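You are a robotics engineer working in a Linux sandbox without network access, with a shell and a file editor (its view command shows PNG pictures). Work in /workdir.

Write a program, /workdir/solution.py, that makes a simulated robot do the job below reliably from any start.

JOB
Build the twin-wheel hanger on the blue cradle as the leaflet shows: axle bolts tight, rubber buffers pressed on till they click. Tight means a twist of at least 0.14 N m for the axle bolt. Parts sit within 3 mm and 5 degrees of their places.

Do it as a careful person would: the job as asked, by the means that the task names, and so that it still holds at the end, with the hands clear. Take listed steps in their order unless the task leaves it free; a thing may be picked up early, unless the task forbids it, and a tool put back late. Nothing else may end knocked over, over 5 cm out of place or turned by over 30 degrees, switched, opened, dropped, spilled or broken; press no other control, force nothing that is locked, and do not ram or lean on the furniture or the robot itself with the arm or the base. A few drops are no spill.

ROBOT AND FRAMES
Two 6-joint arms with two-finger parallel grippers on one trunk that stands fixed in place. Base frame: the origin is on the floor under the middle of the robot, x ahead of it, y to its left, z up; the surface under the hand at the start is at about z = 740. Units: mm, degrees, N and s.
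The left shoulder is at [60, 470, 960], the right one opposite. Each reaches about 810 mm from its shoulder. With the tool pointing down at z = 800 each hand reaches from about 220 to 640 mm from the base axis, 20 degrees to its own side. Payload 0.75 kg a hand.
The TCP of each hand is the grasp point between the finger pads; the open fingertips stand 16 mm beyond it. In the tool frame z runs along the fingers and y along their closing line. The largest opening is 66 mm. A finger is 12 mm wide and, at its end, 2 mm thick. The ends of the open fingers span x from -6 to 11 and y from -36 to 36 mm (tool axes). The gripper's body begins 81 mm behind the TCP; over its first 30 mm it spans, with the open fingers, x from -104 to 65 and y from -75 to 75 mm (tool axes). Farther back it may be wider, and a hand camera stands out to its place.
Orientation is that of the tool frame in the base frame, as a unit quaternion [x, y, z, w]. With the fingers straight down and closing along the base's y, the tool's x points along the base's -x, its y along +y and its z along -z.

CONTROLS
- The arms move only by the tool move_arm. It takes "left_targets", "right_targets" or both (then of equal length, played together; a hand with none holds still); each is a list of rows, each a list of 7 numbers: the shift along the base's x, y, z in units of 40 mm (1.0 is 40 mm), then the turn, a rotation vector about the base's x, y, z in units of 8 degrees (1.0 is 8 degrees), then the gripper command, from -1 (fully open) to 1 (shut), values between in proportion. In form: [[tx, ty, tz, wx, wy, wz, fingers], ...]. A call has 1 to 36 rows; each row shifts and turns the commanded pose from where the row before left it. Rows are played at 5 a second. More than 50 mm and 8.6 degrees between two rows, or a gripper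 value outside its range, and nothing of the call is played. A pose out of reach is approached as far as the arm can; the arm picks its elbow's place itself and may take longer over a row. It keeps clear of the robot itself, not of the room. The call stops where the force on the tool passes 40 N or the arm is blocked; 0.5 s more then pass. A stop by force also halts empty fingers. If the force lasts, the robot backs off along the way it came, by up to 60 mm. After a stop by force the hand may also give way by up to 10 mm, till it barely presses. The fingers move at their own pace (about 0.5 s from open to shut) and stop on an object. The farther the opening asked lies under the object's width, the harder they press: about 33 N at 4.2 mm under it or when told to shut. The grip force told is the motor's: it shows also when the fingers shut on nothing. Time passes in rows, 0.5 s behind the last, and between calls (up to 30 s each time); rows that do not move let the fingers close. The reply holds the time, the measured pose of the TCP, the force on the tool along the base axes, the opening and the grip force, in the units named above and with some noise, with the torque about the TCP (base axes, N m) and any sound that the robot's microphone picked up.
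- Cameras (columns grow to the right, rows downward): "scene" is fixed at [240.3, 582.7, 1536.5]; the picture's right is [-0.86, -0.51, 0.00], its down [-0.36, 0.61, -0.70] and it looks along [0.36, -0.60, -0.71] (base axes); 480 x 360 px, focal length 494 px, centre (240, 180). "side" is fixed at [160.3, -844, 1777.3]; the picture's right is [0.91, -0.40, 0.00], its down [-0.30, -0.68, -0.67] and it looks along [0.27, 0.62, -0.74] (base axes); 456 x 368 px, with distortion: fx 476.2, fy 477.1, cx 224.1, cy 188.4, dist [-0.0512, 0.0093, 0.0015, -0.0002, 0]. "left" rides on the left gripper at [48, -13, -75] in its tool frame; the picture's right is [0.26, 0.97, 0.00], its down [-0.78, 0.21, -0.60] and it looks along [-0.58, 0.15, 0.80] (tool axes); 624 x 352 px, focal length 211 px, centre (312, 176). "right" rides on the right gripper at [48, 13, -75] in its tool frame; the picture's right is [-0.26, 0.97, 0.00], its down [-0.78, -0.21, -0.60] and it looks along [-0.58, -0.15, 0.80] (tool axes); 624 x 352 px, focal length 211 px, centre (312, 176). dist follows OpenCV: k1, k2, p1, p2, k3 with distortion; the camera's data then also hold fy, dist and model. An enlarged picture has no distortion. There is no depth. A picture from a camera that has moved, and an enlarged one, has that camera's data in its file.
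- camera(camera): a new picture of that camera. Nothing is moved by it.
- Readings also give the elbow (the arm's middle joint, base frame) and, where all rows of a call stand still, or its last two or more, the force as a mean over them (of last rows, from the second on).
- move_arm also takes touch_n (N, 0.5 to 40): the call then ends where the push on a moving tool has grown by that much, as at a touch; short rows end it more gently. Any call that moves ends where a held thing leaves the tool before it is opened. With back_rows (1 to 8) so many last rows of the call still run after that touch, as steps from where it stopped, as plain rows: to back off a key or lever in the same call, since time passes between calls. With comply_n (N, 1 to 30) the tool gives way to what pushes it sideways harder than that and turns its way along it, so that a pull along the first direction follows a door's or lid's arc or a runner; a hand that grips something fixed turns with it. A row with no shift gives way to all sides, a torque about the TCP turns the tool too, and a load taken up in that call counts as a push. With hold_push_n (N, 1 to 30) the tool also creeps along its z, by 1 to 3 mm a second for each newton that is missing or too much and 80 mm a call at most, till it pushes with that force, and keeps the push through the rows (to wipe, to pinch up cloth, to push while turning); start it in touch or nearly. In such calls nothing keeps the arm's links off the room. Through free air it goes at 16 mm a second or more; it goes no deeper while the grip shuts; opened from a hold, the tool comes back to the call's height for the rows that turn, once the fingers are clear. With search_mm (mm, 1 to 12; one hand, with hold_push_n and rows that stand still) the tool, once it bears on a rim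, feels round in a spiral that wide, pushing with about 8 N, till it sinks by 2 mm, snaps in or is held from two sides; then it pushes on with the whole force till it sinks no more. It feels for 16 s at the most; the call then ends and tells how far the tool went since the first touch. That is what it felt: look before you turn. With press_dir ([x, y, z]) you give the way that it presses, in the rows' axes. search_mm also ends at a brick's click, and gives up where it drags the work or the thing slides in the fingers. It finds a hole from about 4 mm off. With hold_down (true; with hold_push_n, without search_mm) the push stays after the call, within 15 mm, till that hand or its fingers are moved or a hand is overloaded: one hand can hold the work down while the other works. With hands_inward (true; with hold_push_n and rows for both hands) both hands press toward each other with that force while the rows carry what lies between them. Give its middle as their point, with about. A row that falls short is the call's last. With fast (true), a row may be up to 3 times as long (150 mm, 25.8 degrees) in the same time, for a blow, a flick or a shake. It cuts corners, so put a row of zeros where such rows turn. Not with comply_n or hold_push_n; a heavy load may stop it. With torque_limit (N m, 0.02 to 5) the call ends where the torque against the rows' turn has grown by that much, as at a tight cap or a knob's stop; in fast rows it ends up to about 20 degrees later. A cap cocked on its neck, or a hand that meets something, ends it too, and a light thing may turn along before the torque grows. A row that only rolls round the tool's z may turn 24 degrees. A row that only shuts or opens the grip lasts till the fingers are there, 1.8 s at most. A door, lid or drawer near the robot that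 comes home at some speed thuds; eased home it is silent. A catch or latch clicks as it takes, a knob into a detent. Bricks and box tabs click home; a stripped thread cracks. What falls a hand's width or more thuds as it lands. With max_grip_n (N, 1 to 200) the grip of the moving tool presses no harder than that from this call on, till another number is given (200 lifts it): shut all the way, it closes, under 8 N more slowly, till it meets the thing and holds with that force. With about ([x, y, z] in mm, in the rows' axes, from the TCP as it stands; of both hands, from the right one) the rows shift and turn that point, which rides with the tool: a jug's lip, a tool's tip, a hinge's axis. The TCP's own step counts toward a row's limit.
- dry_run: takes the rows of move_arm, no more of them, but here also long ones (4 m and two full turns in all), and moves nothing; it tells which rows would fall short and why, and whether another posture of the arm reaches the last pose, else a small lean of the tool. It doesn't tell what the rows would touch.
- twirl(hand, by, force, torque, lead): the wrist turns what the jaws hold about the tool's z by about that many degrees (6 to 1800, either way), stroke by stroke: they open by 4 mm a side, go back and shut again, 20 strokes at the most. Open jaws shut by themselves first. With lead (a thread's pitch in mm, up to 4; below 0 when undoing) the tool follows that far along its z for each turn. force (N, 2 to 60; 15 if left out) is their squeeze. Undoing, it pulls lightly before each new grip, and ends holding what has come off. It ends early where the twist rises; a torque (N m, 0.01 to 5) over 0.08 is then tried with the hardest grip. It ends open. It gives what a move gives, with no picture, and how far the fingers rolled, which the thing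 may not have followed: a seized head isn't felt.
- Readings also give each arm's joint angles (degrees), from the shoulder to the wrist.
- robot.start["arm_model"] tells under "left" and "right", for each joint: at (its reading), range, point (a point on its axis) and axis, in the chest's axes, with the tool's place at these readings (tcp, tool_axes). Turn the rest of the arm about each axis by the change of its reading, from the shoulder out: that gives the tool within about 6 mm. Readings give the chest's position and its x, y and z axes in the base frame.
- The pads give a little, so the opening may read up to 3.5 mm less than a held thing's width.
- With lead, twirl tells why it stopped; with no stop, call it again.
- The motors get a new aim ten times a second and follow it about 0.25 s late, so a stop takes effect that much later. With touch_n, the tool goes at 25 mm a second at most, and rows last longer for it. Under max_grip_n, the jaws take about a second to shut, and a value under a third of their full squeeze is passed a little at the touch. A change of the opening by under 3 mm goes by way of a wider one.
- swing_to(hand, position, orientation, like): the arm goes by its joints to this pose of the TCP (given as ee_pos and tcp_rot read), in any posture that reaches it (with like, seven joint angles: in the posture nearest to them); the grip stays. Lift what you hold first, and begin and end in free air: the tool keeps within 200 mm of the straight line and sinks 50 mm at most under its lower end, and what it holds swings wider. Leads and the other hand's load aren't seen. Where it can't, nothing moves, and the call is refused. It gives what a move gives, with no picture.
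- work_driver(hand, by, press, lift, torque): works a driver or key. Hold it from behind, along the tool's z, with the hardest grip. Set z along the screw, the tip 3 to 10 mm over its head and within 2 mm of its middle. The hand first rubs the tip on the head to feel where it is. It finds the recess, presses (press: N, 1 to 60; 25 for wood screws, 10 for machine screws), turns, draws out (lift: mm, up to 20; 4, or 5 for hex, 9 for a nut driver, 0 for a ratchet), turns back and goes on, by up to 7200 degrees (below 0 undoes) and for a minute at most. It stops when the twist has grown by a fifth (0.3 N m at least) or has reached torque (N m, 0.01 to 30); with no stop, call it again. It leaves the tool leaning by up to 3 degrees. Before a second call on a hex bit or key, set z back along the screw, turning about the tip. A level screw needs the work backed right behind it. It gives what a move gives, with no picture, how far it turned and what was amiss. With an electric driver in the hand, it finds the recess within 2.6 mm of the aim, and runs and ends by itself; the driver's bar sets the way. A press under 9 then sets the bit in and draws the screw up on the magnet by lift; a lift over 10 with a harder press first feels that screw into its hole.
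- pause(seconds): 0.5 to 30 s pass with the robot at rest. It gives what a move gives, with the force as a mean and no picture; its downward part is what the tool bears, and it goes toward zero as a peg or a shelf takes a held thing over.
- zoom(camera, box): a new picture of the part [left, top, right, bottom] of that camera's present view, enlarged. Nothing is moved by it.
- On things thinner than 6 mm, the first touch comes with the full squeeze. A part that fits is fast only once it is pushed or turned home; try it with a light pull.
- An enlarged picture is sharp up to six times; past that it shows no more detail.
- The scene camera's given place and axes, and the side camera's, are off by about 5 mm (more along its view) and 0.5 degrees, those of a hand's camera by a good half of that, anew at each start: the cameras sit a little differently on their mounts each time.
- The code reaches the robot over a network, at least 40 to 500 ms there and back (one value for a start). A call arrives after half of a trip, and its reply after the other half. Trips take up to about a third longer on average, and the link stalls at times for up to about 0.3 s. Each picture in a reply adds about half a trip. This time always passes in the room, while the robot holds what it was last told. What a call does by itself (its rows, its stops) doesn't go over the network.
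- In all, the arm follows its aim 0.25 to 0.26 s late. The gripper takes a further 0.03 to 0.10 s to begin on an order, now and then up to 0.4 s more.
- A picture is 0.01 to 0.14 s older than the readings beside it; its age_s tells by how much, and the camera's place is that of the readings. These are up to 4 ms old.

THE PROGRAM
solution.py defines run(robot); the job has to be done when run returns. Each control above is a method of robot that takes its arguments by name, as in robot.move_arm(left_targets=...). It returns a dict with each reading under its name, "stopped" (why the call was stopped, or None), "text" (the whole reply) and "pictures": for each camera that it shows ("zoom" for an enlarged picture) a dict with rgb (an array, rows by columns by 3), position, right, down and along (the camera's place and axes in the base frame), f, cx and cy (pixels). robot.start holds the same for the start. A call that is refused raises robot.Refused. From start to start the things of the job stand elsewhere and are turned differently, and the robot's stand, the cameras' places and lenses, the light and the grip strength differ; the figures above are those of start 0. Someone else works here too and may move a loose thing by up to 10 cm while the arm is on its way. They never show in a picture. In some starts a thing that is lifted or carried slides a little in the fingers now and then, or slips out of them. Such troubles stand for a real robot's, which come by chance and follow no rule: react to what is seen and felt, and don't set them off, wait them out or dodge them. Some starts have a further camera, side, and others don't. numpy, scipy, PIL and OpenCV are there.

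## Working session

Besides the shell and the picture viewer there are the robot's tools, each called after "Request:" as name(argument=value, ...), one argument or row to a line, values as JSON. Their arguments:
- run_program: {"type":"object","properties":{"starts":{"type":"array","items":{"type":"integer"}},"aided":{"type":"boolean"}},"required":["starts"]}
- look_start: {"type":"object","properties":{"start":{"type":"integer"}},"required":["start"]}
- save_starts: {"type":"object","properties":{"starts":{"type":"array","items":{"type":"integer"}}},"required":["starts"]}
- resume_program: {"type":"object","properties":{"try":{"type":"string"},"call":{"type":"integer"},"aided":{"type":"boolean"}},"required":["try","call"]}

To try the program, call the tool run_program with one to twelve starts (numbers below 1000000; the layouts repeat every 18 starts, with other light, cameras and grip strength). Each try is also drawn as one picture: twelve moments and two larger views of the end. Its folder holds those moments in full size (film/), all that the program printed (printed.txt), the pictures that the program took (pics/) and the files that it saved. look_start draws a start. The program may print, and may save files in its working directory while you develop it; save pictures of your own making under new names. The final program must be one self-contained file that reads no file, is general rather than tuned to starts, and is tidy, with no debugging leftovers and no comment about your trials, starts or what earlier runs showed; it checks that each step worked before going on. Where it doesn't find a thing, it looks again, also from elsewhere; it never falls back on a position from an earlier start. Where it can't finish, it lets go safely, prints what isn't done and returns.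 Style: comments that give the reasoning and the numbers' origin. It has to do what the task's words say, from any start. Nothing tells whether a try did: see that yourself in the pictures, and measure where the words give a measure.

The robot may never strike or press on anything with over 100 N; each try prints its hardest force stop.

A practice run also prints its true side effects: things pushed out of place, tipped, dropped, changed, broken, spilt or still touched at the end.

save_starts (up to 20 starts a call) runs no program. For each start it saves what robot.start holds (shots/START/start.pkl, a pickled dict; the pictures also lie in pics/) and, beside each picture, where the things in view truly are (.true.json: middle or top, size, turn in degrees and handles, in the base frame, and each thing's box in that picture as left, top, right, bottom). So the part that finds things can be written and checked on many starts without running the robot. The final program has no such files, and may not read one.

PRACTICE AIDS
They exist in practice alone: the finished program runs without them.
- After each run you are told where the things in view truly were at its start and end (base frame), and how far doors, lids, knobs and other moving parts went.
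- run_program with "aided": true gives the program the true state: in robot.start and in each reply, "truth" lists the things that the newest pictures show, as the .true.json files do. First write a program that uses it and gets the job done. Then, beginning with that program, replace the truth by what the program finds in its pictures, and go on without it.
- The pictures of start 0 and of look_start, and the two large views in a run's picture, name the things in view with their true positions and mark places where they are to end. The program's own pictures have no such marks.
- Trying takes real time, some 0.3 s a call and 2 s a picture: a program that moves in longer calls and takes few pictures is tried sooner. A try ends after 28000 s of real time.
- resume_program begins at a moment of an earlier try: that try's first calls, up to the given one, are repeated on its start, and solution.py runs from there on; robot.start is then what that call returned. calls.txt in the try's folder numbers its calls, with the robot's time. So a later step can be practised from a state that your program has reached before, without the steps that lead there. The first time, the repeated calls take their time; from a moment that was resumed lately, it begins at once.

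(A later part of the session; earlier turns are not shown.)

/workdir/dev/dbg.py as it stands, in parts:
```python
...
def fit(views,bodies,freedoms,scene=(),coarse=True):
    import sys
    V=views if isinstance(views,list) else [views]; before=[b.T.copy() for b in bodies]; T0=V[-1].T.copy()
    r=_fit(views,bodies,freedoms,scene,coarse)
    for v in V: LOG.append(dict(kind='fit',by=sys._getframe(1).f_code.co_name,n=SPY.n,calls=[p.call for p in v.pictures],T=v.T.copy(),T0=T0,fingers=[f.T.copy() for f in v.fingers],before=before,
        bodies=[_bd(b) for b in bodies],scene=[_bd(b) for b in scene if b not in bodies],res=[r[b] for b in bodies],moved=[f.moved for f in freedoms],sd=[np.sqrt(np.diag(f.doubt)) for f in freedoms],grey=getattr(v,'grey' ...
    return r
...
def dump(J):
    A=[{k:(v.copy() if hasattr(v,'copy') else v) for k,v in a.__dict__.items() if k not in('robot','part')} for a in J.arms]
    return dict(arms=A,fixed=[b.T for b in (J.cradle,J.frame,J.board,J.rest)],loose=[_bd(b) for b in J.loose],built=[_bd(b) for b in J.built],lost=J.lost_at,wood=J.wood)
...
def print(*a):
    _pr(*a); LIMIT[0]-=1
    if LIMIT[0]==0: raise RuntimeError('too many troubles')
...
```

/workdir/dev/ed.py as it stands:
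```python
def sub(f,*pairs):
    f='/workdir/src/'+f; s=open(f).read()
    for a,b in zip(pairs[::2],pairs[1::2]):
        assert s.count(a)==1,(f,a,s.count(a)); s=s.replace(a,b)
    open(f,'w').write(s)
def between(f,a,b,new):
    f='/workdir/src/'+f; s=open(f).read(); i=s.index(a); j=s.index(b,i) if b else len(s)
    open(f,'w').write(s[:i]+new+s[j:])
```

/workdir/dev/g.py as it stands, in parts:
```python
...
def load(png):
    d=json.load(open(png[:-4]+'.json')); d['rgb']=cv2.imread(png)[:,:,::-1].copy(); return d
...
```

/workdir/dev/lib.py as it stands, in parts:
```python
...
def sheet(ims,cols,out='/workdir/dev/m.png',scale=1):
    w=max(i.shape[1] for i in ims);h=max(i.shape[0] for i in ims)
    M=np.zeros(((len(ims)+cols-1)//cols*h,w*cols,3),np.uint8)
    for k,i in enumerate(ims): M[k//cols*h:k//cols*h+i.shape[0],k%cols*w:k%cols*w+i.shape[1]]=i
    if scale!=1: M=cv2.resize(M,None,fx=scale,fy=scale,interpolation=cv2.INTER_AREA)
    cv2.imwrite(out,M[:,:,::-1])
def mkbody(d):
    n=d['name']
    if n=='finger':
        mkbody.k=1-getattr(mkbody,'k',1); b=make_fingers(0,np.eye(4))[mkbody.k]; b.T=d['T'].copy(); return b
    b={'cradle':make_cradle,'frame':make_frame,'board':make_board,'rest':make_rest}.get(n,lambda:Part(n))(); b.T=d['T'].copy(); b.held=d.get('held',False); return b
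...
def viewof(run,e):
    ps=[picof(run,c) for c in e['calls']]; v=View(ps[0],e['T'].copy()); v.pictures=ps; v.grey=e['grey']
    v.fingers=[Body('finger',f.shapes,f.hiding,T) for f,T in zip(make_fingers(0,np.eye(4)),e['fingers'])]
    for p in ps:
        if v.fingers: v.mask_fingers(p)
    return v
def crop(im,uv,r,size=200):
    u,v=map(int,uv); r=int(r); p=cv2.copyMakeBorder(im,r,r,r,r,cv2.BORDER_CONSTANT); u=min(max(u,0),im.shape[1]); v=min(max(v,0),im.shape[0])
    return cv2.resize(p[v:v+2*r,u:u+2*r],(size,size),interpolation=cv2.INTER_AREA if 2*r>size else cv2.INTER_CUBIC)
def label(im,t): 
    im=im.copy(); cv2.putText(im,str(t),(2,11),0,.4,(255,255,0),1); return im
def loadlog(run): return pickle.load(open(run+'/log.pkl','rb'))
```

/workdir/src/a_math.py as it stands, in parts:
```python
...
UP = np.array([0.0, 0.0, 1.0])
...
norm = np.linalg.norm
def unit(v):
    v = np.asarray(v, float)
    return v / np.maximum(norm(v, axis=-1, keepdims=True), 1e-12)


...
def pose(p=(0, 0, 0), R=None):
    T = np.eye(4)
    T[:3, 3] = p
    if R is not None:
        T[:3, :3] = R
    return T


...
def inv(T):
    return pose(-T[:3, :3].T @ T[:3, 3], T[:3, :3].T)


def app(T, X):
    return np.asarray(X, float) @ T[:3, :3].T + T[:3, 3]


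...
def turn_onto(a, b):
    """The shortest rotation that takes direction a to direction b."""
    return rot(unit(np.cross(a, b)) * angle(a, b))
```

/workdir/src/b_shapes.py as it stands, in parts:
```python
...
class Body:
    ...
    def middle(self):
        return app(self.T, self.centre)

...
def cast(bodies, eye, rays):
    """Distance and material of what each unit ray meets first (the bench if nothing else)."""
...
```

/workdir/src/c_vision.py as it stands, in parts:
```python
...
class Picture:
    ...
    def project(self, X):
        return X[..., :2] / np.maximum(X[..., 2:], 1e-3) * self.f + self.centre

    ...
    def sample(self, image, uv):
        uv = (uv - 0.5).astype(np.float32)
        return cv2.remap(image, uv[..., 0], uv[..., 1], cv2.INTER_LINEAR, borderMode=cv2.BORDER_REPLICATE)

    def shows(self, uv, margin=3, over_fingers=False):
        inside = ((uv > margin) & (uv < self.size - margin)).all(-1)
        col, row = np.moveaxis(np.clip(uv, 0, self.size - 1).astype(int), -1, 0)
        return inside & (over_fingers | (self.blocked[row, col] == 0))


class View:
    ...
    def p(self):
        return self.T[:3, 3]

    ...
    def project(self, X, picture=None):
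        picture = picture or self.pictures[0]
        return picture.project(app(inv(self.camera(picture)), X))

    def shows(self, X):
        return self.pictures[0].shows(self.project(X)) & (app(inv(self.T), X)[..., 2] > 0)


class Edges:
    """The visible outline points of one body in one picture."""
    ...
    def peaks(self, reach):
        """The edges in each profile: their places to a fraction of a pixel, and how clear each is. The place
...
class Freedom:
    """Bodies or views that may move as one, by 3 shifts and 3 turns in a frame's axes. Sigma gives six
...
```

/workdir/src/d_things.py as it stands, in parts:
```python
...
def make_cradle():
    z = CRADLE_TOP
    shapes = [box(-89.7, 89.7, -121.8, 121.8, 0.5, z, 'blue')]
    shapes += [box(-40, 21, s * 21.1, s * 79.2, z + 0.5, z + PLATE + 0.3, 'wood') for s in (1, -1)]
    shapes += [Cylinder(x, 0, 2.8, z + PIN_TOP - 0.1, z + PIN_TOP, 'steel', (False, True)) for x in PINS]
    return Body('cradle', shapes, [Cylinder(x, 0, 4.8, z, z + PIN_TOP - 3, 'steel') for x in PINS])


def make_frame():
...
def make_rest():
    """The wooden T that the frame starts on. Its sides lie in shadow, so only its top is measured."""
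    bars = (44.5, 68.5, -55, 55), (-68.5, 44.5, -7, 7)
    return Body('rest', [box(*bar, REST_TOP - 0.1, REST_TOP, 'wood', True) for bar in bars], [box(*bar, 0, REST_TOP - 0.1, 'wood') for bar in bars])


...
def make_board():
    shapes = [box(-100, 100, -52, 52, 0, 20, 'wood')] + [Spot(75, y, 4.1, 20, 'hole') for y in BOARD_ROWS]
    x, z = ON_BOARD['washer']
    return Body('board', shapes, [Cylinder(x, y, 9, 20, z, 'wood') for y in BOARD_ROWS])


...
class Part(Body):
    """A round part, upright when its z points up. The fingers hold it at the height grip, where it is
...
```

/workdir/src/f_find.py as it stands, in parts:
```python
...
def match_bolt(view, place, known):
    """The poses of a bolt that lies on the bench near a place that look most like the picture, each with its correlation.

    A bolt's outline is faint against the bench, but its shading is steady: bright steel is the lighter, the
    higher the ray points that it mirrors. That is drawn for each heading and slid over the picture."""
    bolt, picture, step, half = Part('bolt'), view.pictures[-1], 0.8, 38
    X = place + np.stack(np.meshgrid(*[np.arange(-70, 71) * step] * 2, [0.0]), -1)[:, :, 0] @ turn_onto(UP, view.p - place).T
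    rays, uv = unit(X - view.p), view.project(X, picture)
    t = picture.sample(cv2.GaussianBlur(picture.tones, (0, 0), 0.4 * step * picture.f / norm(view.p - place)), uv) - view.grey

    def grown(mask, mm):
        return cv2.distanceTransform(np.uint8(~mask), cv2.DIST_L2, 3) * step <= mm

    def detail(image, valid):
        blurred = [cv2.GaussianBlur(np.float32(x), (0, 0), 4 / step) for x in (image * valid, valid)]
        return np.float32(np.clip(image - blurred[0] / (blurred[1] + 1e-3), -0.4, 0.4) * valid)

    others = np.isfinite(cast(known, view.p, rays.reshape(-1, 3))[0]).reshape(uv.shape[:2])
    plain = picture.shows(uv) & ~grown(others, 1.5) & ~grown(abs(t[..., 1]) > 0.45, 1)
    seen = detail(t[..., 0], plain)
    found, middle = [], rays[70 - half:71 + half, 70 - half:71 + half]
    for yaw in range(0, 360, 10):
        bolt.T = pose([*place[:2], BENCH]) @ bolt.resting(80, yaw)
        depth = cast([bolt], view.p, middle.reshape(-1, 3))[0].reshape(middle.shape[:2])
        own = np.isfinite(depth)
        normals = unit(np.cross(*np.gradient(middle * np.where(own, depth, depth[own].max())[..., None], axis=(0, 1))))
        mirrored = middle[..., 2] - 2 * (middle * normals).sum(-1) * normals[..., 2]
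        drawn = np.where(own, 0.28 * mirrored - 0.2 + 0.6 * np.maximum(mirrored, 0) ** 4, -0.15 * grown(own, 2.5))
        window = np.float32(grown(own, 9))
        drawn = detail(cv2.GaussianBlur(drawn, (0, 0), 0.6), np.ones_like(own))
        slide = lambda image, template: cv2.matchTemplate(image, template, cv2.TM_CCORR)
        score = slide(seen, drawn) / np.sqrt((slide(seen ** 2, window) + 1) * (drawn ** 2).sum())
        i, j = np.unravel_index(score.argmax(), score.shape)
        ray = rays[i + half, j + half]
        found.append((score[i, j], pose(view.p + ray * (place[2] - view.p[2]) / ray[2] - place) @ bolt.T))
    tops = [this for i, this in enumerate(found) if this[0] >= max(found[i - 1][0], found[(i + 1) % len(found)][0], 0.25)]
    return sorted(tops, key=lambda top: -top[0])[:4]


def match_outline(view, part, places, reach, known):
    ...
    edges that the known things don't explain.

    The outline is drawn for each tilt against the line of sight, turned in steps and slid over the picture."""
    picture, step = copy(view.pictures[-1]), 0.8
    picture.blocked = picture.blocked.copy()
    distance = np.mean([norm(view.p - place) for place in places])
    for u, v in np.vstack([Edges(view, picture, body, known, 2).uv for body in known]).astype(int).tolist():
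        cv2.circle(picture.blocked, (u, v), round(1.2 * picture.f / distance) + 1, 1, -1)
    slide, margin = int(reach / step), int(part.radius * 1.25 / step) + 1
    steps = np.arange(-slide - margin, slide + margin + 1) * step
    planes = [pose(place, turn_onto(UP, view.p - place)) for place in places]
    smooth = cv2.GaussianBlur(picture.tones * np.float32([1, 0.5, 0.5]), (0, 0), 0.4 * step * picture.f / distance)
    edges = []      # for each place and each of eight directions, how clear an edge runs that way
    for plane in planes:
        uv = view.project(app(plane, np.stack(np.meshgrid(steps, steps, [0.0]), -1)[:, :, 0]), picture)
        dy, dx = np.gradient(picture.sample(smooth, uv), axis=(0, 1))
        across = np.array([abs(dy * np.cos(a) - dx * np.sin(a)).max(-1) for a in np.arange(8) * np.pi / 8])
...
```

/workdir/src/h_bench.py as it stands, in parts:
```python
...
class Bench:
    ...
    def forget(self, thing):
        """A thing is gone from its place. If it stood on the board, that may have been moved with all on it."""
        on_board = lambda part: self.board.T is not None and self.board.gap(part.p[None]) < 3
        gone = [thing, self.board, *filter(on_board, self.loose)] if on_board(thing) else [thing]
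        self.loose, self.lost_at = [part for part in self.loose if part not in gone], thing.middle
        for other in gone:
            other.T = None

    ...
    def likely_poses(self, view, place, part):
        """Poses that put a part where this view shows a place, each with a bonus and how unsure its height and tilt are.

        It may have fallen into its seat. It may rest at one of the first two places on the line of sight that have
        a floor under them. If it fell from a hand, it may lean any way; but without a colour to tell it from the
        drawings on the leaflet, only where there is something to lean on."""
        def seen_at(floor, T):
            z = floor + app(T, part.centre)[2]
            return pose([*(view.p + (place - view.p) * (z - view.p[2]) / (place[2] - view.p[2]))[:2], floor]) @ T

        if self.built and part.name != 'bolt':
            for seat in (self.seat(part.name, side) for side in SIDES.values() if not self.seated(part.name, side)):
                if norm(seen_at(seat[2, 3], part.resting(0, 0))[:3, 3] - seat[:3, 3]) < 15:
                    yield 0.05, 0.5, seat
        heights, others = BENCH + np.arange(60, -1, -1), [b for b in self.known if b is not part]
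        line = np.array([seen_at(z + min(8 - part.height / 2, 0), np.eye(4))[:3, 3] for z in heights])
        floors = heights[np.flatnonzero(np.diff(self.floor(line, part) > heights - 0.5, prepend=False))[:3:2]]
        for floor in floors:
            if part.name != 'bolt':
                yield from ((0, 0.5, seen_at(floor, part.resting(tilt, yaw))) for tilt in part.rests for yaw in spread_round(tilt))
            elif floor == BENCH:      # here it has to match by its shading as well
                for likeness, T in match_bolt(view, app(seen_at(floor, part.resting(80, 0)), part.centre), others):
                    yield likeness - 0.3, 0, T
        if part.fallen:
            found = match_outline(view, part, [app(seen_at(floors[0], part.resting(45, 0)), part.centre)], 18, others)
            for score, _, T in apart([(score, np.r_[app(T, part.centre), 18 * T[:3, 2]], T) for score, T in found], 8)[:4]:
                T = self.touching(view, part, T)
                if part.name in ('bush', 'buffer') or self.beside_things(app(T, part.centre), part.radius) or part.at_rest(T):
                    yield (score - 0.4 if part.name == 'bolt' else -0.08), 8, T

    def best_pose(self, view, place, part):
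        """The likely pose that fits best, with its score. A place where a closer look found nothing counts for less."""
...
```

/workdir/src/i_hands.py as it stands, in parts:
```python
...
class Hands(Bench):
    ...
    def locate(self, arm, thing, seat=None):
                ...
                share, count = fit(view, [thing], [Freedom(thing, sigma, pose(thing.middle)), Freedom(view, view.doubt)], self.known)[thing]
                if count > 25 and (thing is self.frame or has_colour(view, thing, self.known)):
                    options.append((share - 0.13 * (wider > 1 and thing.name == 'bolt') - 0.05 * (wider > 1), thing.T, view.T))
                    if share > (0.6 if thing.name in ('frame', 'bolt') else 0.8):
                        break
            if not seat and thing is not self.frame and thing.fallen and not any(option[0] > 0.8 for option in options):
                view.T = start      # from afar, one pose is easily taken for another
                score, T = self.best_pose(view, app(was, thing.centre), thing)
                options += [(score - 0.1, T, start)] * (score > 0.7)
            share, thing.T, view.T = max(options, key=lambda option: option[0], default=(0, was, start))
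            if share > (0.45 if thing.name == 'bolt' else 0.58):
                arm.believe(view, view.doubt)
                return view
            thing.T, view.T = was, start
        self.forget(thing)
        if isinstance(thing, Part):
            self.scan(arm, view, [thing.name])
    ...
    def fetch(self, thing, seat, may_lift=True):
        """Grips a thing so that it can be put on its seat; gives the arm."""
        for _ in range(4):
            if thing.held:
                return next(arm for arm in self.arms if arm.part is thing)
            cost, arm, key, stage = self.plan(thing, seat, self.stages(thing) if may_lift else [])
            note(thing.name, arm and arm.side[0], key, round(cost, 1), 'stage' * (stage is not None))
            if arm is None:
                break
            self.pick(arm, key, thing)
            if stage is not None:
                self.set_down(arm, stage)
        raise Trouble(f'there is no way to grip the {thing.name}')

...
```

```bash
cd /workdir && cat dev/plansim.py dev/notes.py; for r in 218 222 230; do python3 dev/notes.py "034*$r" | tr '|' '\n' | grep -i -E "bolt" | head -8; done
```

```text
import sys,pickle
src=open('/workdir/solution.py').read(); exec(src)
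np.set_printoptions(precision=1,suppress=True)
class S: n=0; time=0
SPY=S(); note=lambda *a:None
class R: n=0
J=resumed(R(),sys.argv[1],'slide in the left wheel'); J.mistaken=[]; J.search=lambda n:None
import time
rng=np.random.default_rng(int(sys.argv[3])); _print(J.cradle.p)
for spec in sys.argv[2].split(','):
    name,tilt=spec.split(':'); tilt=int(tilt); p=J.choose(name,-1); was=p.T
    while True:
        xy=rng.uniform([350,-280],[580,130]); f=J.floor(np.array([*xy,0])+circle(0*UP,25,3)[0],p)
        if np.ptp(f)<1: break
    yaw=rng.uniform(0,360); p.T=pose([*xy,f[0]])@p.resting(tilt,yaw); side=rng.choice([1,-1]); out=[]; t=time.time()
    seat=raised(J.seat(name,side),dict(bush=3.5,bolt=17.5).get(name,0))
    for i in range(4):
        c=J.plan(p,seat,J.stages(p)); out.append(f'{c[0]:.0f} {c[1] and c[1].side[0]} {c[2]}')
        if c[3] is None: break
        p.T=raised(c[3],-2); out[-1]+=f' ->{angle(p.T[:3,2],UP):.0f}'
    _print(spec,xy,round(f[0]),'yaw',round(yaw),side,' | '.join(out),round(time.time()-t),flush=True); p.T=was
import pickle,glob,sys
for a in sys.argv[1].split(','):
  for r in sorted(glob.glob(f'/workdir/runs/{a}')):
    L=pickle.load(open(r+'/log.pkl','rb')); lo=int(sys.argv[2]) if len(sys.argv)>2 else 0; hi=int(sys.argv[3]) if len(sys.argv)>3 else 1e9
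    print(r.split('/')[-1],' | '.join(f"{e['n']} {e['text']}" for e in L if e['kind']=='note' and lo<=e['n']<=hi))
034_start218 6 identify bolt [686.  36. 748.] 0.73 [681.6  36.8 749.3] 80 
 7 identify bolt [719. 321. 748.] 0.62 [722.2 321.8 749.1] 80 
 8 identify bolt [461. 465. 748.] 0.29 [459.9 439.  747.8] 80 
 9 identify bolt [476. 570. 748.] 0.43 [474.  606.9 747.5] 80 
 10 identify bolt [500. 312. 748.] 0.24 [483.9 288.9 747.6] 80 
 11 identify bolt [404. 453. 748.] 0.48 [389.3 432.3 748.5] 80 
 12 identify bolt [407. 420. 748.] 0.68 [403.3 417.5 747.5] 80 
 18 identify bolt [ 476. -180.  748.] 1.11 [ 471.8 -179.9  747.4] 80 
 14 identify bolt [ 380. -252.  748.] 0.35 [ 382.7 -248.5  748.7] 80 
 15 identify bolt [443. 180. 748.] 0.36 [453.5 189.  747. ] 80 
 16 identify bolt [521. 465. 748.] 0.5 [497.3 498.4 748. ] 80 
 17 identify bolt [434. 279. 748.] 0.37 [435.9 276.7 747.4] 80 
 18 identify bolt [518. 132. 748.] 0 
 19 identify bolt [404. 444. 748.] 0.32 [396.7 435.3 748. ] 80 
 20 identify bolt [ 434. -246.  748.] 0.31 [ 433.9 -253.1  746.9] 80 
 28 identify bolt [ 386. -558.  748.] 0.25 [ 394.8 -562.3  747. ] 80 
034_start230 7 identify bolt [455. 567. 748.] 0.26 [466.  589.9 747.6] 80 
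 8 identify bolt [746. 168. 748.] 0.43 [714.7 195.8 746.4] 80 
 9 identify bolt [692. 360. 748.] 0.43 [685.7 339.6 747.7] 80 
 10 identify bolt [515. 288. 748.] 0 
 11 identify bolt [731. 123. 748.] 0.46 [774.1 102.9 746.2] 80 
 12 identify bolt [452. 297. 748.] 0.34 [469.  299.2 747.5] 80 
 13 identify bolt [704.  57. 748.] 0.37 [684.9  87.9 748.9] 80 
 14 identify bolt [488.   6. 748.] 0.3 [485.2 -15.8 748.2] 80 
```

```bash
cd /workdir && for r in runs/034*; do python3 dev/notes.py "${r#runs/}" | tr '|' '\n' | grep -E "identify bolt" | awk -v r=${r: -3} '{s=$0; sub(/^[^]]*\]/,"",s); split(s,a," "); if (a[1]>0.58) print r, $0}'; done; for r in 222 230; do python3 dev/notes.py "034*$r" 560 630| tr '|' '\n' | head -12; done
```

```text
216  9 identify bolt [740. 156. 748.] 0.63 [731.1 134.6 749.7] 80 
216  18 identify bolt [ 392. -234.  748.] 1.11 [ 392.5 -239.   747.3] 80 
216  19 identify bolt [752. -63. 748.] 0.68 [729.1 -40.6 749.3] 80 
216  421 identify bolt [ 560. -297.  748.] 0.92 [ 567.7 -305.7  747.1] 80 
217  11 identify bolt [ 452. -132.  748.] 1.07 [ 439.  -147.2  747.4] 80 
217  20 identify bolt [668. -12. 748.] 0.65 [645.5  11.  748.6] 80 
217  134 identify bolt [ 341. -285.  748.] 1.12 [ 333.5 -287.6  747.7] 80 
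218 034_start218 6 identify bolt [686.  36. 748.] 0.73 [681.6  36.8 749.3] 80 
218  7 identify bolt [719. 321. 748.] 0.62 [722.2 321.8 749.1] 80 
218  12 identify bolt [407. 420. 748.] 0.68 [403.3 417.5 747.5] 80 
218  18 identify bolt [ 476. -180.  748.] 1.11 [ 471.8 -179.9  747.4] 80 
219  18 identify bolt [ 476. -198.  748.] 0.69 [ 475.4 -192.5  747.7] 80 
219  27 identify bolt [ 602. -162.  748.] 1.11 [ 593.3 -166.8  747.3] 80 
219  31 identify bolt [ 476. -186.  748.] 0.75 [ 475.6 -195.4  747.5] 80 
220  10 identify bolt [662. 177. 748.] 0.6 [661.8 163.1 749.1] 80 
220  19 identify bolt [ 422. -378.  748.] 0.67 [ 415.6 -375.6  747. ] 80 
220  200 identify bolt [ 416. -378.  748.] 0.67 [ 415.3 -377.1  747.3] 80 
220  210 identify bolt [ 290. -174.  748.] 1.08 [ 289.6 -175.7  747.7] 80 
220  211 identify bolt [ 413. -378.  748.] 0.65 [ 414.8 -375.9  747.4] 80 
220  475 identify bolt [ 416. -378.  748.] 0.68 [ 415.3 -374.9  747.4] 80 
220  484 identify bolt [ 413. -375.  748.] 0.68 [ 414.8 -375.3  747.2] 80 
220  521 identify bolt [ 413. -378.  748.] 0.88 [ 414.5 -375.7  747.2] 80 
221  11 identify bolt [575. 576. 748.] 0.62 [592.4 583.7 746.7] 80 
221  35 identify bolt [578. 576. 748.] 0.59 [580.  611.5 748.4] 80 
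221  53 identify bolt [698. 144. 748.] 0.68 [705.  127.8 749.6] 80 
221  543 identify bolt [ 314. -171.  748.] 1.01 [ 307.5 -176.2  747.6] 80 
221  545 identify bolt [614.  -6. 748.] 0.94 [605.   -4.9 747.6] 80 
222  30 identify bolt [710.   6. 748.] 0.77 [707.4  15.6 749.4] 80 
222  32 identify bolt [662. -96. 748.] 0.76 [665.8 -99.9 747.7] 80 
223  10 identify bolt [296.  24. 748.] 0.87 [293.8  12.3 747.6] 80 
223  21 identify bolt [ 593. -252.  748.] 1.03 [ 592.6 -253.7  747.9] 80 
225  18 identify bolt [584. -24. 748.] 0.77 [582.9 -25.9 747.3] 80 
225  206 identify bolt [338. -96. 748.] 1.11 [ 340.5 -100.1  747.6] 80 
227  19 identify bolt [ 428. -192.  748.] 1.12 [ 420.8 -201.1  747.5] 80 
227  165 identify bolt [ 347. -246.  748.] 1.02 [ 348.5 -255.6  747.6] 80 
230  22 identify bolt [ 650. -156.  748.] 1.27 [ 641.8 -160.3  747.1] 80 
230  173 identify bolt [710.  18. 748.] 0.7 [693.2  20.9 749.2] 80 
233  7 identify bolt [422. 564. 748.] 0.59 [419.1 596.2 745.4] 80 
233  27 identify bolt [ 656. -234.  748.] 0.85 [ 661.1 -236.1  747.6] 80 
233  28 identify bolt [ 602. -234.  748.] 1.16 [ 597.5 -233.1  747.5] 80 
034_start222 574 washer off [0.8 0.2 0.2] 
 574 bolt None None inf  
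 574 !! put in the left bolt: there is no way to grip the bolt 
 579 bolt None None inf  
 579 !! put in the left bolt: there is no way to grip the bolt 
 583 bolt None None inf  
 583 !! put in the left bolt: there is no way to grip the bolt 
 587 bolt None None inf  
 587 !! put in the left bolt: there is no way to grip the bolt 
 591 bolt None None inf  
 591 !! put in the left bolt: there is no way to grip the bolt 
 595 bolt None None inf  
034_start230 566 short 0.2 
 593 washer off [0.2 0.3 0.4] 
 593 washer l (-40, 'flat') 15.5  
 601 short -0.8 
 624 washer off [-0.1  0.2  0.5] 
 624 bolt None None inf  
 624 !! put in the left bolt: there is no way to grip the bolt 
 629 bolt None None inf  
 629 !! put in the left bolt: there is no way to grip the bolt
```

```bash
cd /workdir && cat > dev/idv.py <<'EOF'
# idv.py GLOB name lo hi : crops of identify results with score in a range
exec(open('/workdir/dev/lib.py').read())
ims=[]
for run in sorted(glob.glob('/workdir/runs/'+sys.argv[1])):
    last=None
    for e in loadlog(run):
        if e['kind']=='fit' and e['by'] in('best_pose','identify_part'): last=e
        if e['kind']=='note' and e['text'].startswith('identify '+sys.argv[2]) and last and last['n']==e['n']:
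            s=float(e['text'].split(']')[1].split()[0])
            if float(sys.argv[3])<=s<=float(sys.argv[4]):
                m=np.array([float(x) for x in e['text'].split('[')[2].split(']')[0].split()]); v=viewof(run,last); z=v.pictures[-1]
                ims.append(label(crop(z.rgb,v.project(m,z),45*z.f/app(inv(v.T),m)[2],170),f"{run[-3:]}:{e['n']} {s:.2f} z{m[2]:.1f}"))
sheet(ims,8)
EOF
python3 dev/idv.py '034*' bolt 0.62 0.95
```

```text
(no output)
```

View /workdir/dev/m.png

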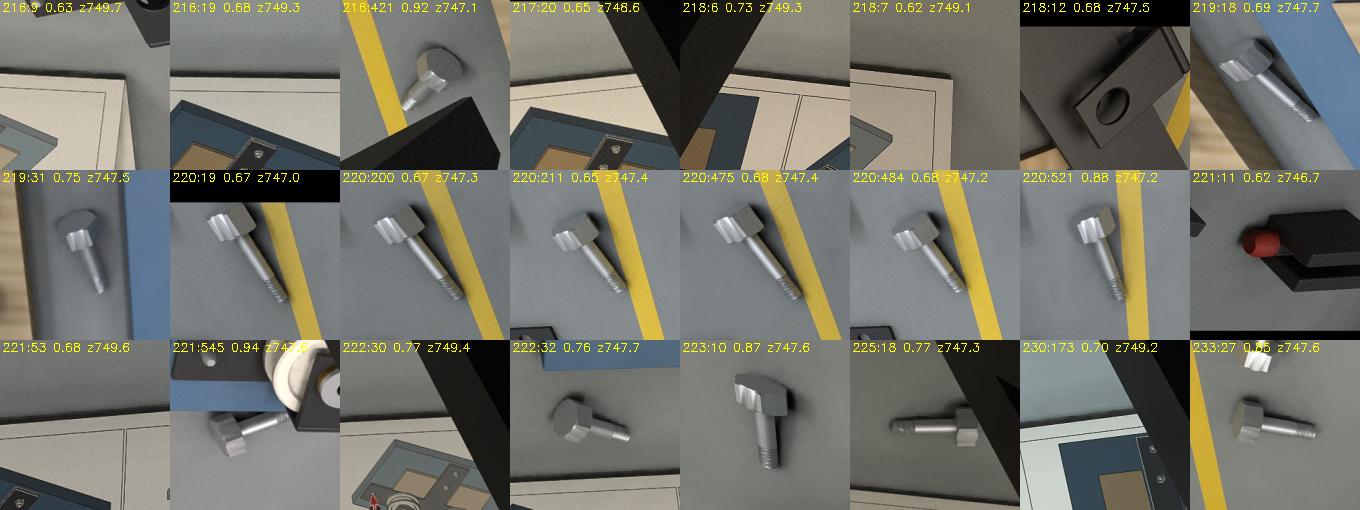

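```bash
cd /workdir && ls shots | tr '\n' ' '; ls shots/$(ls shots | head -1) shots/$(ls shots | head -1)/pics; head -c 600 shots/$(ls shots | head -1)/pics/*scene.true.json; ls runs | cut -c1-3 | uniq -c | tr '\n' ' '; ls runs/034_start216; du -sh runs
```

```text
0 1 10 11 111 12 123 13 14 15 16 17 181 182 184 185 187 189 190 191 193 194 196 197 2 3 4 5 6 7 8 9 shots/0:
pics
start.pkl

shots/0/pics:
000_left.json
000_left.png
000_left.true.json
000_right.json
000_right.png
000_right.true.json
000_scene.json
000_scene.png
000_scene.true.json
000_side.json
000_side.png
000_side.true.json
{"time_s": 0.0, "things": [{"name": "hanger frame", "centre": [592.0, 225.0, 767.0], "size": [236.0, 163.0, 28.0], "yaw": -76.0, "tilt": 6, "foot_top_z": [739.0, 794.0], "box": [112, 234, 222, 351]}, {"name": "nylon wheel", "centre": [421.0, 29.0, 749.0], "size": [56.0, 56.0, 18.0], "yaw": 155.0, "tilt": 0, "foot_top_z": [740.0, 758.0], "box": [293, 243, 323, 272]}, {"name": "brass bush", "centre": [598.0, -167.0, 773.0], "size": [22.0, 22.0, 27.0], "yaw": -84.0, "tilt": 0, "foot_top_z": [760.0, 787.0], "box": [270, 149, 280, 163]}, {"name": "axle washer", "centre": [548.0, -172.0, 770.0], "si      1 002       1 003       1 004       3 005       2 006       3 007       1 008       1 009       9 010       1 011      12 012       3 013       1 014       1 015       1 016       1 017       1 018       1 019       1 020      12 021       2 022       3 023       3 024       4 025       6 026       1 027      12 029      12 030       1 031      12 032       1 033      12 034 calls.txt
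film
film.png
log.pkl
pics
printed.txt
solution.py
5.0G	runs
```

```bash
cd /workdir && cat > dev/t27.py <<'EOF'
# labelled bolt guesses (first search, on the bench)
exec(open('/workdir/dev/lib.py').read())
exec('def bench'+open('/workdir/dev/srch.py').read().split("def bench")[1].split('class FakeArm')[0])
lay={}
for k in range(18):
    T={tuple(t['centre']) for f in glob.glob(f'/workdir/shots/{k}/pics/*.true.json') for t in json.load(open(f))['things'] if t['name']=='axle bolt'}
    lay[k]=np.array(sorted(T))
cases=[]
for run in sorted(glob.glob('/workdir/runs/03[0234]*')+glob.glob('/workdir/runs/029*')):
    k=int(run.split('start')[-1])%18; last=None; stop=False
    for e in loadlog(run):
        if e['kind']=='note' and e['text'].startswith(('bolt l','bolt r','DROP bolt')): break
        if e['kind']=='fit' and e['by'] in('best_pose','identify_part'): last=e
        if e['kind']=='note' and e['text'].startswith('identify bolt') and last and last['n']==e['n']:
            s=float(e['text'].split(']')[1].split()[0])
            if s<0.4: continue
            place,m=(np.array([float(x) for x in e['text'].split('[')[i].split(']')[0].split()]) for i in (1,2))
            cases.append(dict(run=run,e=last,place=place,old=s,true=bool(norm((lay[k]-m)[:,:2],axis=1).min()<45)))
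pickle.dump(cases,open('/workdir/dev/boltcases.pkl','wb')); print(len(cases),sum(c['true'] for c in cases),[len(v) for v in lay.values()])
EOF
python3 dev/t27.py; cat > dev/t28.py <<'EOF'
exec(open('/workdir/dev/lib.py').read())
exec('def bench'+open('/workdir/dev/srch.py').read().split("def bench")[1].split('class FakeArm')[0])
cases=pickle.load(open('/workdir/dev/boltcases.pkl','rb')); out=[]
for c in cases[int(sys.argv[1])::2]:
    v=viewof(c['run'],c['e']); known=[mkbody(d) for d in c['e']['scene']]; part=Part('bolt'); best=None
    for like,part.T in match_bolt(v,c['place'],known):
        sh,n=fit(v,[part],[Freedom(part,[1.2,1.2,1,0,0,6],pose(part.middle))],known)[part]
        if n>60 and (best is None or sh+like>best[0]+best[1]): best=sh,like,n,part.T
    if not best: continue
    sh,like,n,part.T=best; e=Edges(v,v.pictures[-1],part,[part]+known); pl,cl=e.peaks(3); ok=((abs(pl)<1.3)&(cl>.25)).any(1)
    ax=unit(v.project(app(part.T,[0,0,30]),v.pictures[-1])-v.project(part.p,v.pictures[-1])); cross=abs(e.normal@ax)>0.5
    slid=[]
    for d in (-22,22):
        q=Part('bolt'); q.T=pose(d*unit(part.T[:3,2]*[1,1,0]))@part.T
        slid.append(fit(v,[q],[Freedom(q,[0.3,0.3,0.3,0,0,1],pose(q.middle))],known,coarse=False)[q][0])
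    out.append(dict(run=c['run'][-3:],n=c['e']['n'],true=c['true'],sh=sh,like=like,cnt=n,z=part.middle[2],cross=ok[cross].mean() if cross.any() else 0,alongs=ok[~cross].mean(),slid=max(slid),m=part.middle))
pickle.dump(out,open(f'/workdir/dev/t28_{sys.argv[1]}.pkl','wb'))
EOF
python3 dev/t28.py 0 & python3 dev/t28.py 1; wait; cat > dev/t29.py <<'EOF'
import pickle,numpy as np
o=pickle.load(open('/workdir/dev/t28_0.pkl','rb'))+pickle.load(open('/workdir/dev/t28_1.pkl','rb'))
f=lambda r:f"{r['run']}:{r['n']} sh{r['sh']:.2f} like{r['like']:.2f} n{r['cnt']} z{r['z']:.1f} cross{r['cross']:.2f} along{r['alongs']:.2f} slid{r['slid']:.2f}"
print('true, lowest'); [print(f(r)) for r in sorted([r for r in o if r['true']],key=lambda r:r['sh']+r['like'])[:22]]
print('false, highest'); [print(f(r)) for r in sorted([r for r in o if not r['true']],key=lambda r:-r['sh']-r['like'])[:22]]
EOF
python3 dev/t29.py
```

```text
293 56 [2, 2, 2, 2, 2, 2, 2, 2, 2, 2, 2, 2, 2, 2, 2, 2, 2, 2]
true, lowest
204:20 sh0.29 like0.40 n109 z747.0 cross0.11 along0.43 slid0.20
221:26 sh0.43 like0.40 n65 z747.0 cross0.38 along0.41 slid0.47
202:304 sh0.52 like0.38 n128 z747.2 cross0.54 along0.44 slid0.17
202:292 sh0.54 like0.42 n94 z747.5 cross0.44 along0.56 slid0.29
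220:19 sh0.53 like0.44 n96 z747.0 cross0.42 along0.55 slid0.28
220:211 sh0.57 like0.40 n141 z747.4 cross0.55 along0.46 slid0.27
220:200 sh0.54 like0.43 n100 z747.2 cross0.42 along0.55 slid0.26
220:475 sh0.53 like0.44 n105 z747.5 cross0.40 along0.48 slid0.26
220:484 sh0.57 like0.41 n128 z747.3 cross0.54 along0.54 slid0.22
219:18 sh0.52 like0.47 n117 z747.5 cross0.39 along0.59 slid0.18
202:350 sh0.58 like0.45 n110 z747.7 cross0.47 along0.57 slid0.20
204:32 sh0.64 like0.39 n116 z748.4 cross0.50 along0.68 slid0.18
202:349 sh0.69 like0.35 n97 z748.8 cross0.44 along0.97 slid0.16
219:31 sh0.45 like0.61 n136 z747.6 cross0.46 along0.40 slid0.16
222:32 sh0.67 like0.40 n117 z747.4 cross0.62 along0.67 slid0.14
208:23 sh0.72 like0.36 n98 z747.4 cross0.49 along0.88 slid0.23
225:18 sh0.50 like0.59 n106 z747.2 cross0.50 along0.45 slid0.55
214:137 sh0.53 like0.59 n105 z746.9 cross0.39 along0.58 slid0.25
207:17 sh0.53 like0.61 n89 z747.4 cross0.56 along0.50 slid0.46
215:21 sh0.57 like0.56 n143 z747.9 cross0.56 along0.59 slid0.20
223:10 sh0.64 like0.49 n104 z747.5 cross0.62 along0.58 slid0.19
233:27 sh0.59 like0.57 n143 z747.8 cross0.65 along0.54 slid0.22
false, highest
218:6 sh0.62 like0.42 n91 z749.2 cross0.29 along0.75 slid0.32
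200:6 sh0.49 like0.49 n114 z749.1 cross0.28 along0.52 slid0.28
230:173 sh0.58 like0.38 n65 z749.4 cross0.35 along0.69 slid0.35
217:20 sh0.52 like0.44 n93 z748.8 cross0.10 along0.77 slid0.30
218:12 sh0.49 like0.47 n117 z747.6 cross0.51 along0.45 slid0.30
218:7 sh0.46 like0.49 n114 z748.8 cross0.28 along0.54 slid0.28
219:16 sh0.58 like0.35 n65 z746.8 cross0.67 along0.50 slid0.28
221:11 sh0.60 like0.32 n78 z747.2 cross0.62 along0.65 slid0.30
221:35 sh0.59 like0.33 n78 z747.3 cross0.53 along0.65 slid0.46
202:334 sh0.57 like0.35 n103 z749.1 cross0.20 along0.79 slid0.32
221:53 sh0.50 like0.42 n105 z749.6 cross0.14 along0.73 slid0.27
216:9 sh0.52 like0.39 n111 z749.8 cross0.26 along0.68 slid0.22
212:26 sh0.54 like0.38 n114 z749.3 cross0.28 along0.67 slid0.23
212:216 sh0.53 like0.38 n114 z749.3 cross0.22 along0.69 slid0.19
216:19 sh0.50 like0.40 n111 z749.3 cross0.09 along0.82 slid0.23
205:11 sh0.45 like0.44 n105 z748.5 cross0.11 along0.60 slid0.10
221:39 sh0.51 like0.38 n113 z749.1 cross0.24 along0.69 slid0.33
202:332 sh0.42 like0.47 n113 z748.7 cross0.19 along0.52 slid0.21
233:7 sh0.40 like0.49 n68 z745.6 cross0.24 along0.39 slid0.06
198:12 sh0.52 like0.37 n77 z747.1 cross0.29 along0.55 slid0.37
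217:25 sh0.56 like0.32 n102 z747.7 cross0.71 along0.46 slid0.35
215:8 sh0.40 like0.48 n80 z745.4 cross0.25 along0.37 slid0.04
```

```bash
cd /workdir && cat > dev/t28.py <<'EOF'
exec(open('/workdir/dev/lib.py').read())
cases=pickle.load(open('/workdir/dev/boltcases.pkl','rb')); out=[]
for c in cases[int(sys.argv[1])::2]:
    v=viewof(c['run'],c['e']); known=[mkbody(d) for d in c['e']['scene']]; part=Part('bolt'); best=None
    for like,part.T in match_bolt(v,c['place'],known):
        fr=Freedom(part,[1.2,1.2,1,0,0,6],pose(part.middle))
        sh,n=fit(v,[part],[fr],known)[part]
        if n>60 and (best is None or sh+like>best[0]+best[1]): best=sh,like,n,part.T,(fr.steps**2).sum()
    if not best: continue
    sh,like,n,part.T,mv=best; picture=v.pictures[-1]; place=part.middle; step=0.8
    X = place + np.stack(np.meshgrid(*[np.arange(-55, 56) * step] * 2, [0.0]), -1)[:, :, 0] @ turn_onto(UP, v.p - place).T
    rays, uv = unit(X - v.p), v.project(X, picture)
    t = picture.sample(cv2.GaussianBlur(picture.tones, (0, 0), 0.4 * step * picture.f / norm(v.p - place)), uv) - v.grey
    dist=lambda m: cv2.distanceTransform(np.uint8(~m), cv2.DIST_L2, 3) * step
    own=np.isfinite(cast([part], v.p, rays.reshape(-1, 3))[0]).reshape(uv.shape[:2]); others=np.isfinite(cast(known, v.p, rays.reshape(-1, 3))[0]).reshape(uv.shape[:2])
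    plain=picture.shows(uv)&(dist(others)>2.5)&(dist(abs(t[...,1])>0.45)>2)
    g=np.hypot(*np.gradient(t[...,0])); ring=plain&(dist(own)>5)&(dist(own)<16); inn=own&plain
    if ring.sum()<30 or inn.sum()<20: ring=~own; inn=own
    rms=lambda x:np.sqrt((x**2).mean())
    out.append(dict(run=c['run'][-3:],n=c['e']['n'],true=c['true'],sh=sh,like=like,cnt=n,mv=mv,gin=rms(g[inn]),gring=rms(g[ring]),clutter=(g[ring]>0.035).mean(),top=np.percentile(t[inn,0],97)-np.median(t[ring,0]),spread=np.ptp(np.percentile(t[ring,0],[10,90])),ringl=np.median(t[ring,0])))
pickle.dump(out,open(f'/workdir/dev/t28_{sys.argv[1]}.pkl','wb'))
EOF
python3 dev/t28.py 0 & python3 dev/t28.py 1; wait; sed -i 's/^f=.*/f=lambda r:" ".join(f"{k}{v:.2f}" if isinstance(v,(float,np.floating)) else str(v) for k,v in r.items() if k!="true")/' dev/t29.py; python3 dev/t29.py
```

```text
true, lowest
204 20 sh0.29 like0.40 109 mv0.61 gin0.15 gring0.12 clutter0.18 top0.52 spread0.33 ringl-0.18
221 26 sh0.43 like0.40 65 mv0.67 gin0.11 gring0.01 clutter0.00 top0.21 spread0.12 ringl-0.16
202 304 sh0.52 like0.38 128 mv2.95 gin0.15 gring0.02 clutter0.03 top0.33 spread0.06 ringl0.02
202 292 sh0.54 like0.42 94 mv0.37 gin0.16 gring0.02 clutter0.06 top0.50 spread0.10 ringl0.05
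220 19 sh0.53 like0.44 96 mv1.46 gin0.16 gring0.02 clutter0.04 top0.43 spread0.09 ringl-0.12
220 211 sh0.57 like0.40 141 mv3.11 gin0.14 gring0.02 clutter0.03 top0.37 spread0.06 ringl-0.02
220 200 sh0.54 like0.43 100 mv0.53 gin0.18 gring0.02 clutter0.05 top0.50 spread0.07 ringl-0.12
220 475 sh0.53 like0.44 105 mv0.13 gin0.17 gring0.02 clutter0.04 top0.50 spread0.07 ringl-0.09
220 484 sh0.57 like0.41 128 mv3.08 gin0.15 gring0.01 clutter0.03 top0.36 spread0.06 ringl-0.01
219 18 sh0.52 like0.47 117 mv1.37 gin0.18 gring0.03 clutter0.13 top0.51 spread0.30 ringl-0.20
202 350 sh0.58 like0.45 110 mv3.29 gin0.14 gring0.03 clutter0.08 top0.49 spread0.16 ringl0.03
204 32 sh0.64 like0.39 116 mv4.36 gin0.11 gring0.03 clutter0.05 top0.40 spread0.10 ringl-0.11
202 349 sh0.69 like0.35 97 mv9.72 gin0.21 gring0.04 clutter0.10 top0.65 spread0.20 ringl-0.06
219 31 sh0.45 like0.61 136 mv1.76 gin0.10 gring0.03 clutter0.20 top0.43 spread0.37 ringl-0.21
222 32 sh0.67 like0.40 117 mv0.07 gin0.13 gring0.02 clutter0.04 top0.37 spread0.10 ringl0.00
208 23 sh0.72 like0.36 98 mv0.40 gin0.12 gring0.02 clutter0.06 top0.45 spread0.16 ringl-0.07
225 18 sh0.50 like0.59 106 mv0.46 gin0.19 gring0.01 clutter0.02 top0.63 spread0.11 ringl-0.10
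214 137 sh0.53 like0.59 105 mv1.65 gin0.24 gring0.02 clutter0.06 top0.68 spread0.09 ringl-0.04
207 17 sh0.53 like0.61 89 mv0.17 gin0.19 gring0.01 clutter0.02 top0.64 spread0.12 ringl0.03
215 21 sh0.57 like0.56 143 mv1.27 gin0.15 gring0.01 clutter0.02 top0.39 spread0.09 ringl0.07
223 10 sh0.64 like0.49 104 mv0.70 gin0.21 gring0.02 clutter0.06 top0.39 spread0.10 ringl-0.02
233 27 sh0.59 like0.57 143 mv2.04 gin0.16 gring0.01 clutter0.02 top0.45 spread0.09 ringl-0.04
false, highest
218 6 sh0.62 like0.42 91 mv7.97 gin0.22 gring0.11 clutter0.16 top0.31 spread0.97 ringl0.01
200 6 sh0.49 like0.49 114 mv7.63 gin0.13 gring0.07 clutter0.11 top0.32 spread0.43 ringl-0.15
230 173 sh0.58 like0.38 65 mv7.94 gin0.23 gring0.11 clutter0.18 top0.43 spread0.95 ringl-0.14
217 20 sh0.52 like0.44 93 mv7.85 gin0.19 gring0.15 clutter0.23 top0.34 spread1.07 ringl-0.10
218 12 sh0.49 like0.47 117 mv2.04 gin0.22 gring0.16 clutter0.39 top0.09 spread0.62 ringl-0.50
218 7 sh0.46 like0.49 114 mv7.22 gin0.14 gring0.07 clutter0.11 top0.31 spread0.41 ringl-0.12
219 16 sh0.58 like0.35 65 mv4.35 gin0.21 gring0.15 clutter0.23 top-0.09 spread1.26 ringl-0.13
221 11 sh0.60 like0.32 78 mv2.10 gin0.20 gring0.12 clutter0.21 top-0.08 spread1.25 ringl-0.12
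221 35 sh0.59 like0.33 78 mv2.27 gin0.19 gring0.12 clutter0.22 top-0.09 spread1.24 ringl-0.19
202 334 sh0.57 like0.35 103 mv8.29 gin0.21 gring0.11 clutter0.17 top0.33 spread0.98 ringl-0.13
221 53 sh0.50 like0.42 105 mv8.45 gin0.19 gring0.09 clutter0.16 top0.04 spread0.44 ringl0.21
216 9 sh0.52 like0.39 111 mv11.37 gin0.19 gring0.07 clutter0.15 top0.29 spread0.48 ringl-0.11
212 26 sh0.54 like0.38 114 mv7.83 gin0.19 gring0.09 clutter0.17 top0.31 spread0.97 ringl-0.05
212 216 sh0.53 like0.38 114 mv8.06 gin0.19 gring0.09 clutter0.17 top0.31 spread0.97 ringl-0.07
216 19 sh0.50 like0.40 111 mv7.83 gin0.19 gring0.14 clutter0.21 top0.33 spread1.05 ringl-0.02
205 11 sh0.45 like0.44 105 mv2.45 gin0.16 gring0.07 clutter0.09 top0.29 spread0.22 ringl0.07
221 39 sh0.51 like0.38 113 mv6.97 gin0.18 gring0.10 clutter0.22 top0.35 spread0.50 ringl-0.11
202 332 sh0.42 like0.47 113 mv5.67 gin0.13 gring0.07 clutter0.10 top0.31 spread0.43 ringl-0.10
233 7 sh0.40 like0.49 68 mv8.97 gin0.12 gring0.06 clutter0.18 top0.39 spread0.24 ringl-0.12
198 12 sh0.52 like0.37 77 mv3.44 gin0.11 gring0.02 clutter0.10 top-0.46 spread0.16 ringl-0.23
217 25 sh0.56 like0.32 102 mv3.98 gin0.17 gring0.16 clutter0.37 top0.05 spread1.45 ringl-0.77
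215 8 sh0.40 like0.48 80 mv14.22 gin0.12 gring0.06 clutter0.19 top0.40 spread0.25 ringl-0.03
```

```bash
cd /workdir && cat > /tmp/e3.py <<'EOF'
exec(open('/workdir/dev/ed.py').read())
sub('f_find.py','''    seen = detail(t[..., 0], plain)
''','''    seen, rough = detail(t[..., 0], plain), np.hypot(*np.gradient(t[..., 0])) ** 2 * plain * ~grown(~plain, 1)
''','''        ray = rays[i + half, j + half]
        found.append((score[i, j], pose(view.p + ray * (place[2] - view.p[2]) / ray[2] - place) @ bolt.T))
    tops = [this for i, this in enumerate(found) if this[0] >= max(found[i - 1][0], found[(i + 1) % len(found)][0], 0.25)]
''','''        ray, there = rays[i + half, j + half], np.s_[i:i + 2 * half + 1, j:j + 2 * half + 1]
        inside, around = (rough[there][mask].sum() / (plain[there][mask].sum() + 1) for mask in (own, grown(own, 16) & ~grown(own, 5)))
        clutter = np.clip(np.sqrt(around / (inside + 1e-6)), 0.15, 0.7) - 0.15
        found.append((score[i, j] - 0.6 * clutter, pose(view.p + ray * (place[2] - view.p[2]) / ray[2] - place) @ bolt.T))
    tops = [this for i, this in enumerate(found) if this[0] >= max(found[i - 1][0], found[(i + 1) % len(found)][0], 0.15)]
''','''That is drawn for each heading and slid over the picture."""''','''That is drawn for each heading and slid over the picture. A match
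    counts for less where the bench round it is not plain, as at the leaflet's edge."""''',
'''    slide, margin = int(reach / step), int(part.radius * 1.25 / step) + 1''','''    slide, margin = int(reach / step), int(part.radius * 1.7 / step)''')
sub('h_bench.py','yield likeness - 0.3, 0, T','yield likeness - 0.25, 0, T')
sub('i_hands.py','options += [(score - 0.1, T, start)] * (score > 0.7)','''if score > 0.7:
                    options.append((score - 0.1, T, start))''',
'''            if arm is None:
                break
''','''            if arm is None:     # it may not be there at all, or lie otherwise
                self.forget(thing)
                self.mistaken.append(self.lost_at)
                break
''')
EOF
python3 /tmp/e3.py; grep -n "\] \* (" src/*.py; cat > dev/t28.py <<'EOF'
exec(open('/workdir/dev/lib.py').read())
exec('def bench'+open('/workdir/dev/srch.py').read().split("def bench")[1].split('class FakeArm')[0])
cases=pickle.load(open('/workdir/dev/boltcases.pkl','rb')); out=[]
for c in cases[int(sys.argv[1])::2]:
    v=viewof(c['run'],c['e']); B=Bench.__new__(Bench); B.cradle,B.frame,B.rest,B.board=make_cradle(),make_frame(),make_rest(),make_board(); B.built=[];B.mistaken=[]; B.loose=[mkbody(d) for d in c['e']['scene']]
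    s,T=B.best_pose(v,c['place'],Part('bolt')); out.append((c['true'],round(s,2),c['run'][-3:],c['e']['n']))
pickle.dump(out,open(f'/workdir/dev/t28_{sys.argv[1]}.pkl','wb'))
EOF
python3 dev/t28.py 0 & python3 dev/t28.py 1; wait; python3 -c "
import pickle
o=pickle.load(open('/workdir/dev/t28_0.pkl','rb'))+pickle.load(open('/workdir/dev/t28_1.pkl','rb'))
print([(float(x[1]),*x[2:]) for x in sorted(x for x in o if x[0])[:16]]); print([(float(x[1]),*x[2:]) for x in sorted(x for x in o if not x[0])[::-1][:10]])"; python3 dev/notes.py '034*219' 230 431 | tr '|' '\n'
```

```text
src/b_shapes.py:78:            edges.append((X[keep], T[keep] * (sign if face else -sign)))
src/d_things.py:96:        self.rims = [(z, s.radius) for s in shapes + hiding if isinstance(s, Cylinder) for z in (s.z0, s.z1)] + [(41.2, 9.5)] * (name == 'bolt')
src/i_hands.py:317:        places = self.stages(part) + [raised(arm.source, 2)] * (part.name in ('wheel', 'bolt'))
[(0.32, '204', 20), (0.59, '221', 26), (0.63, '202', 304), (0.67, '202', 292), (0.7, '219', 31), (0.7, '220', 211), (0.71, '220', 19), (0.72, '202', 350), (0.72, '220', 200), (0.73, '219', 18), (0.73, '220', 475), (0.73, '220', 484), (0.76, '204', 32), (0.8, '222', 32), (0.82, '208', 23), (0.82, '225', 18)]
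[(0.72, '222', 30), (0.64, '218', 6), (0.64, '200', 6), (0.63, '221', 53), (0.63, '216', 9), (0.6, '218', 7), (0.59, '220', 10), (0.59, '216', 19), (0.58, '233', 7), (0.57, '220', 507)]
034_start219 234 short -0.3 
 261 peck bush -2.7 [0.7 1.4] -0.3 
 273 bush left 0.0 
 281 identify bush [500. 291. 756.] 0 
 282 identify bush [566. 291. 756.] 0 
 283 identify bush [464. 291. 756.] 0 
 284 identify bush [374. 294. 756.] 0 
 284 !! put in the left bush: the bush is not where it was expected 
 293 identify bush [542.   3. 756.] 0.85 [519.7  -2.1 772.6] 0 
 294 identify bush [ 542. -354.  756.] 0.23 [ 489.2 -295.9  792. ] 134 
 295 identify bush [ 455. -354.  756.] 0 
 296 identify bush [ 407. -354.  756.] 0 
 300 identify bush [530. 309. 756.] 0.2 [530.2 310.3 749. ] 82 
 301 identify bush [470. 309. 756.] 0.23 [472.2 310.1 749.2] 82 
 302 identify bush [572. 309. 756.] 0.18 [579.9 310.  749.4] 82 
 303 identify bush [440. 369. 756.] 0.47 [440.4 376.5 749.5] 82 
 307 identify bush [512. 297. 756.] 0 
 308 identify bush [ 539. -363.  756.] 0.17 [ 543.5 -365.6  749.3] 82 
 309 identify bush [ 575. -363.  756.] 0.18 [ 579.1 -370.5  749.6] 82 
 310 identify bush [ 395. -366.  756.] 0.16 [ 395.6 -371.3  749.5] 82 
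 313 identify bush [536.   3. 756.] 0.87 [519.3  -2.  773.3] 0 
 314 identify bush [ 572. -354.  756.] 0 
 315 identify bush [ 464. -354.  756.] 0 
 316 identify bush [ 608. -354.  756.] 0 
 320 identify bush [530. -15. 756.] 0.93 [519.   -1.9 796.9] 180 
 320 bush l (125, 'shank') 21.1 stage 
 329 short -1.0 
 330 !! put in the left bush: the grip on the bush failed 
 335 bush l (125, 'shank') 21.5 stage 
 347 short 0.0 
 348 !! put in the left bush: the grip on the bush failed 
 353 bush r (125, 'shank') 22.3 stage 
 371 short -1.7 
 372 !! put in the left bush: the grip on the bush failed 
 377 bush r (130, 'shank') 23.6 stage 
 388 short -0.6 
 389 !! put in the left bush: the grip on the bush failed 
 394 bush r (125, 'shank') 24.6 stage 
 404 short -0.4 
 405 !! put in the left bush: the grip on the bush failed 
 410 bush l (125, 'shank') 24.7 stage 
 421 short -1.0 
 422 !! put in the left bush: the grip on the bush failed 
 427 bush r (-130, 'shank') 25.0 stage 
 431 !! locate:1636 < pick:1717 < fetch:1775 < place_bush:2147 < run:2336 < dev:2426 < run:2419 TypeError: can't multiply sequence by non-int of type 'numpy.bool'
```

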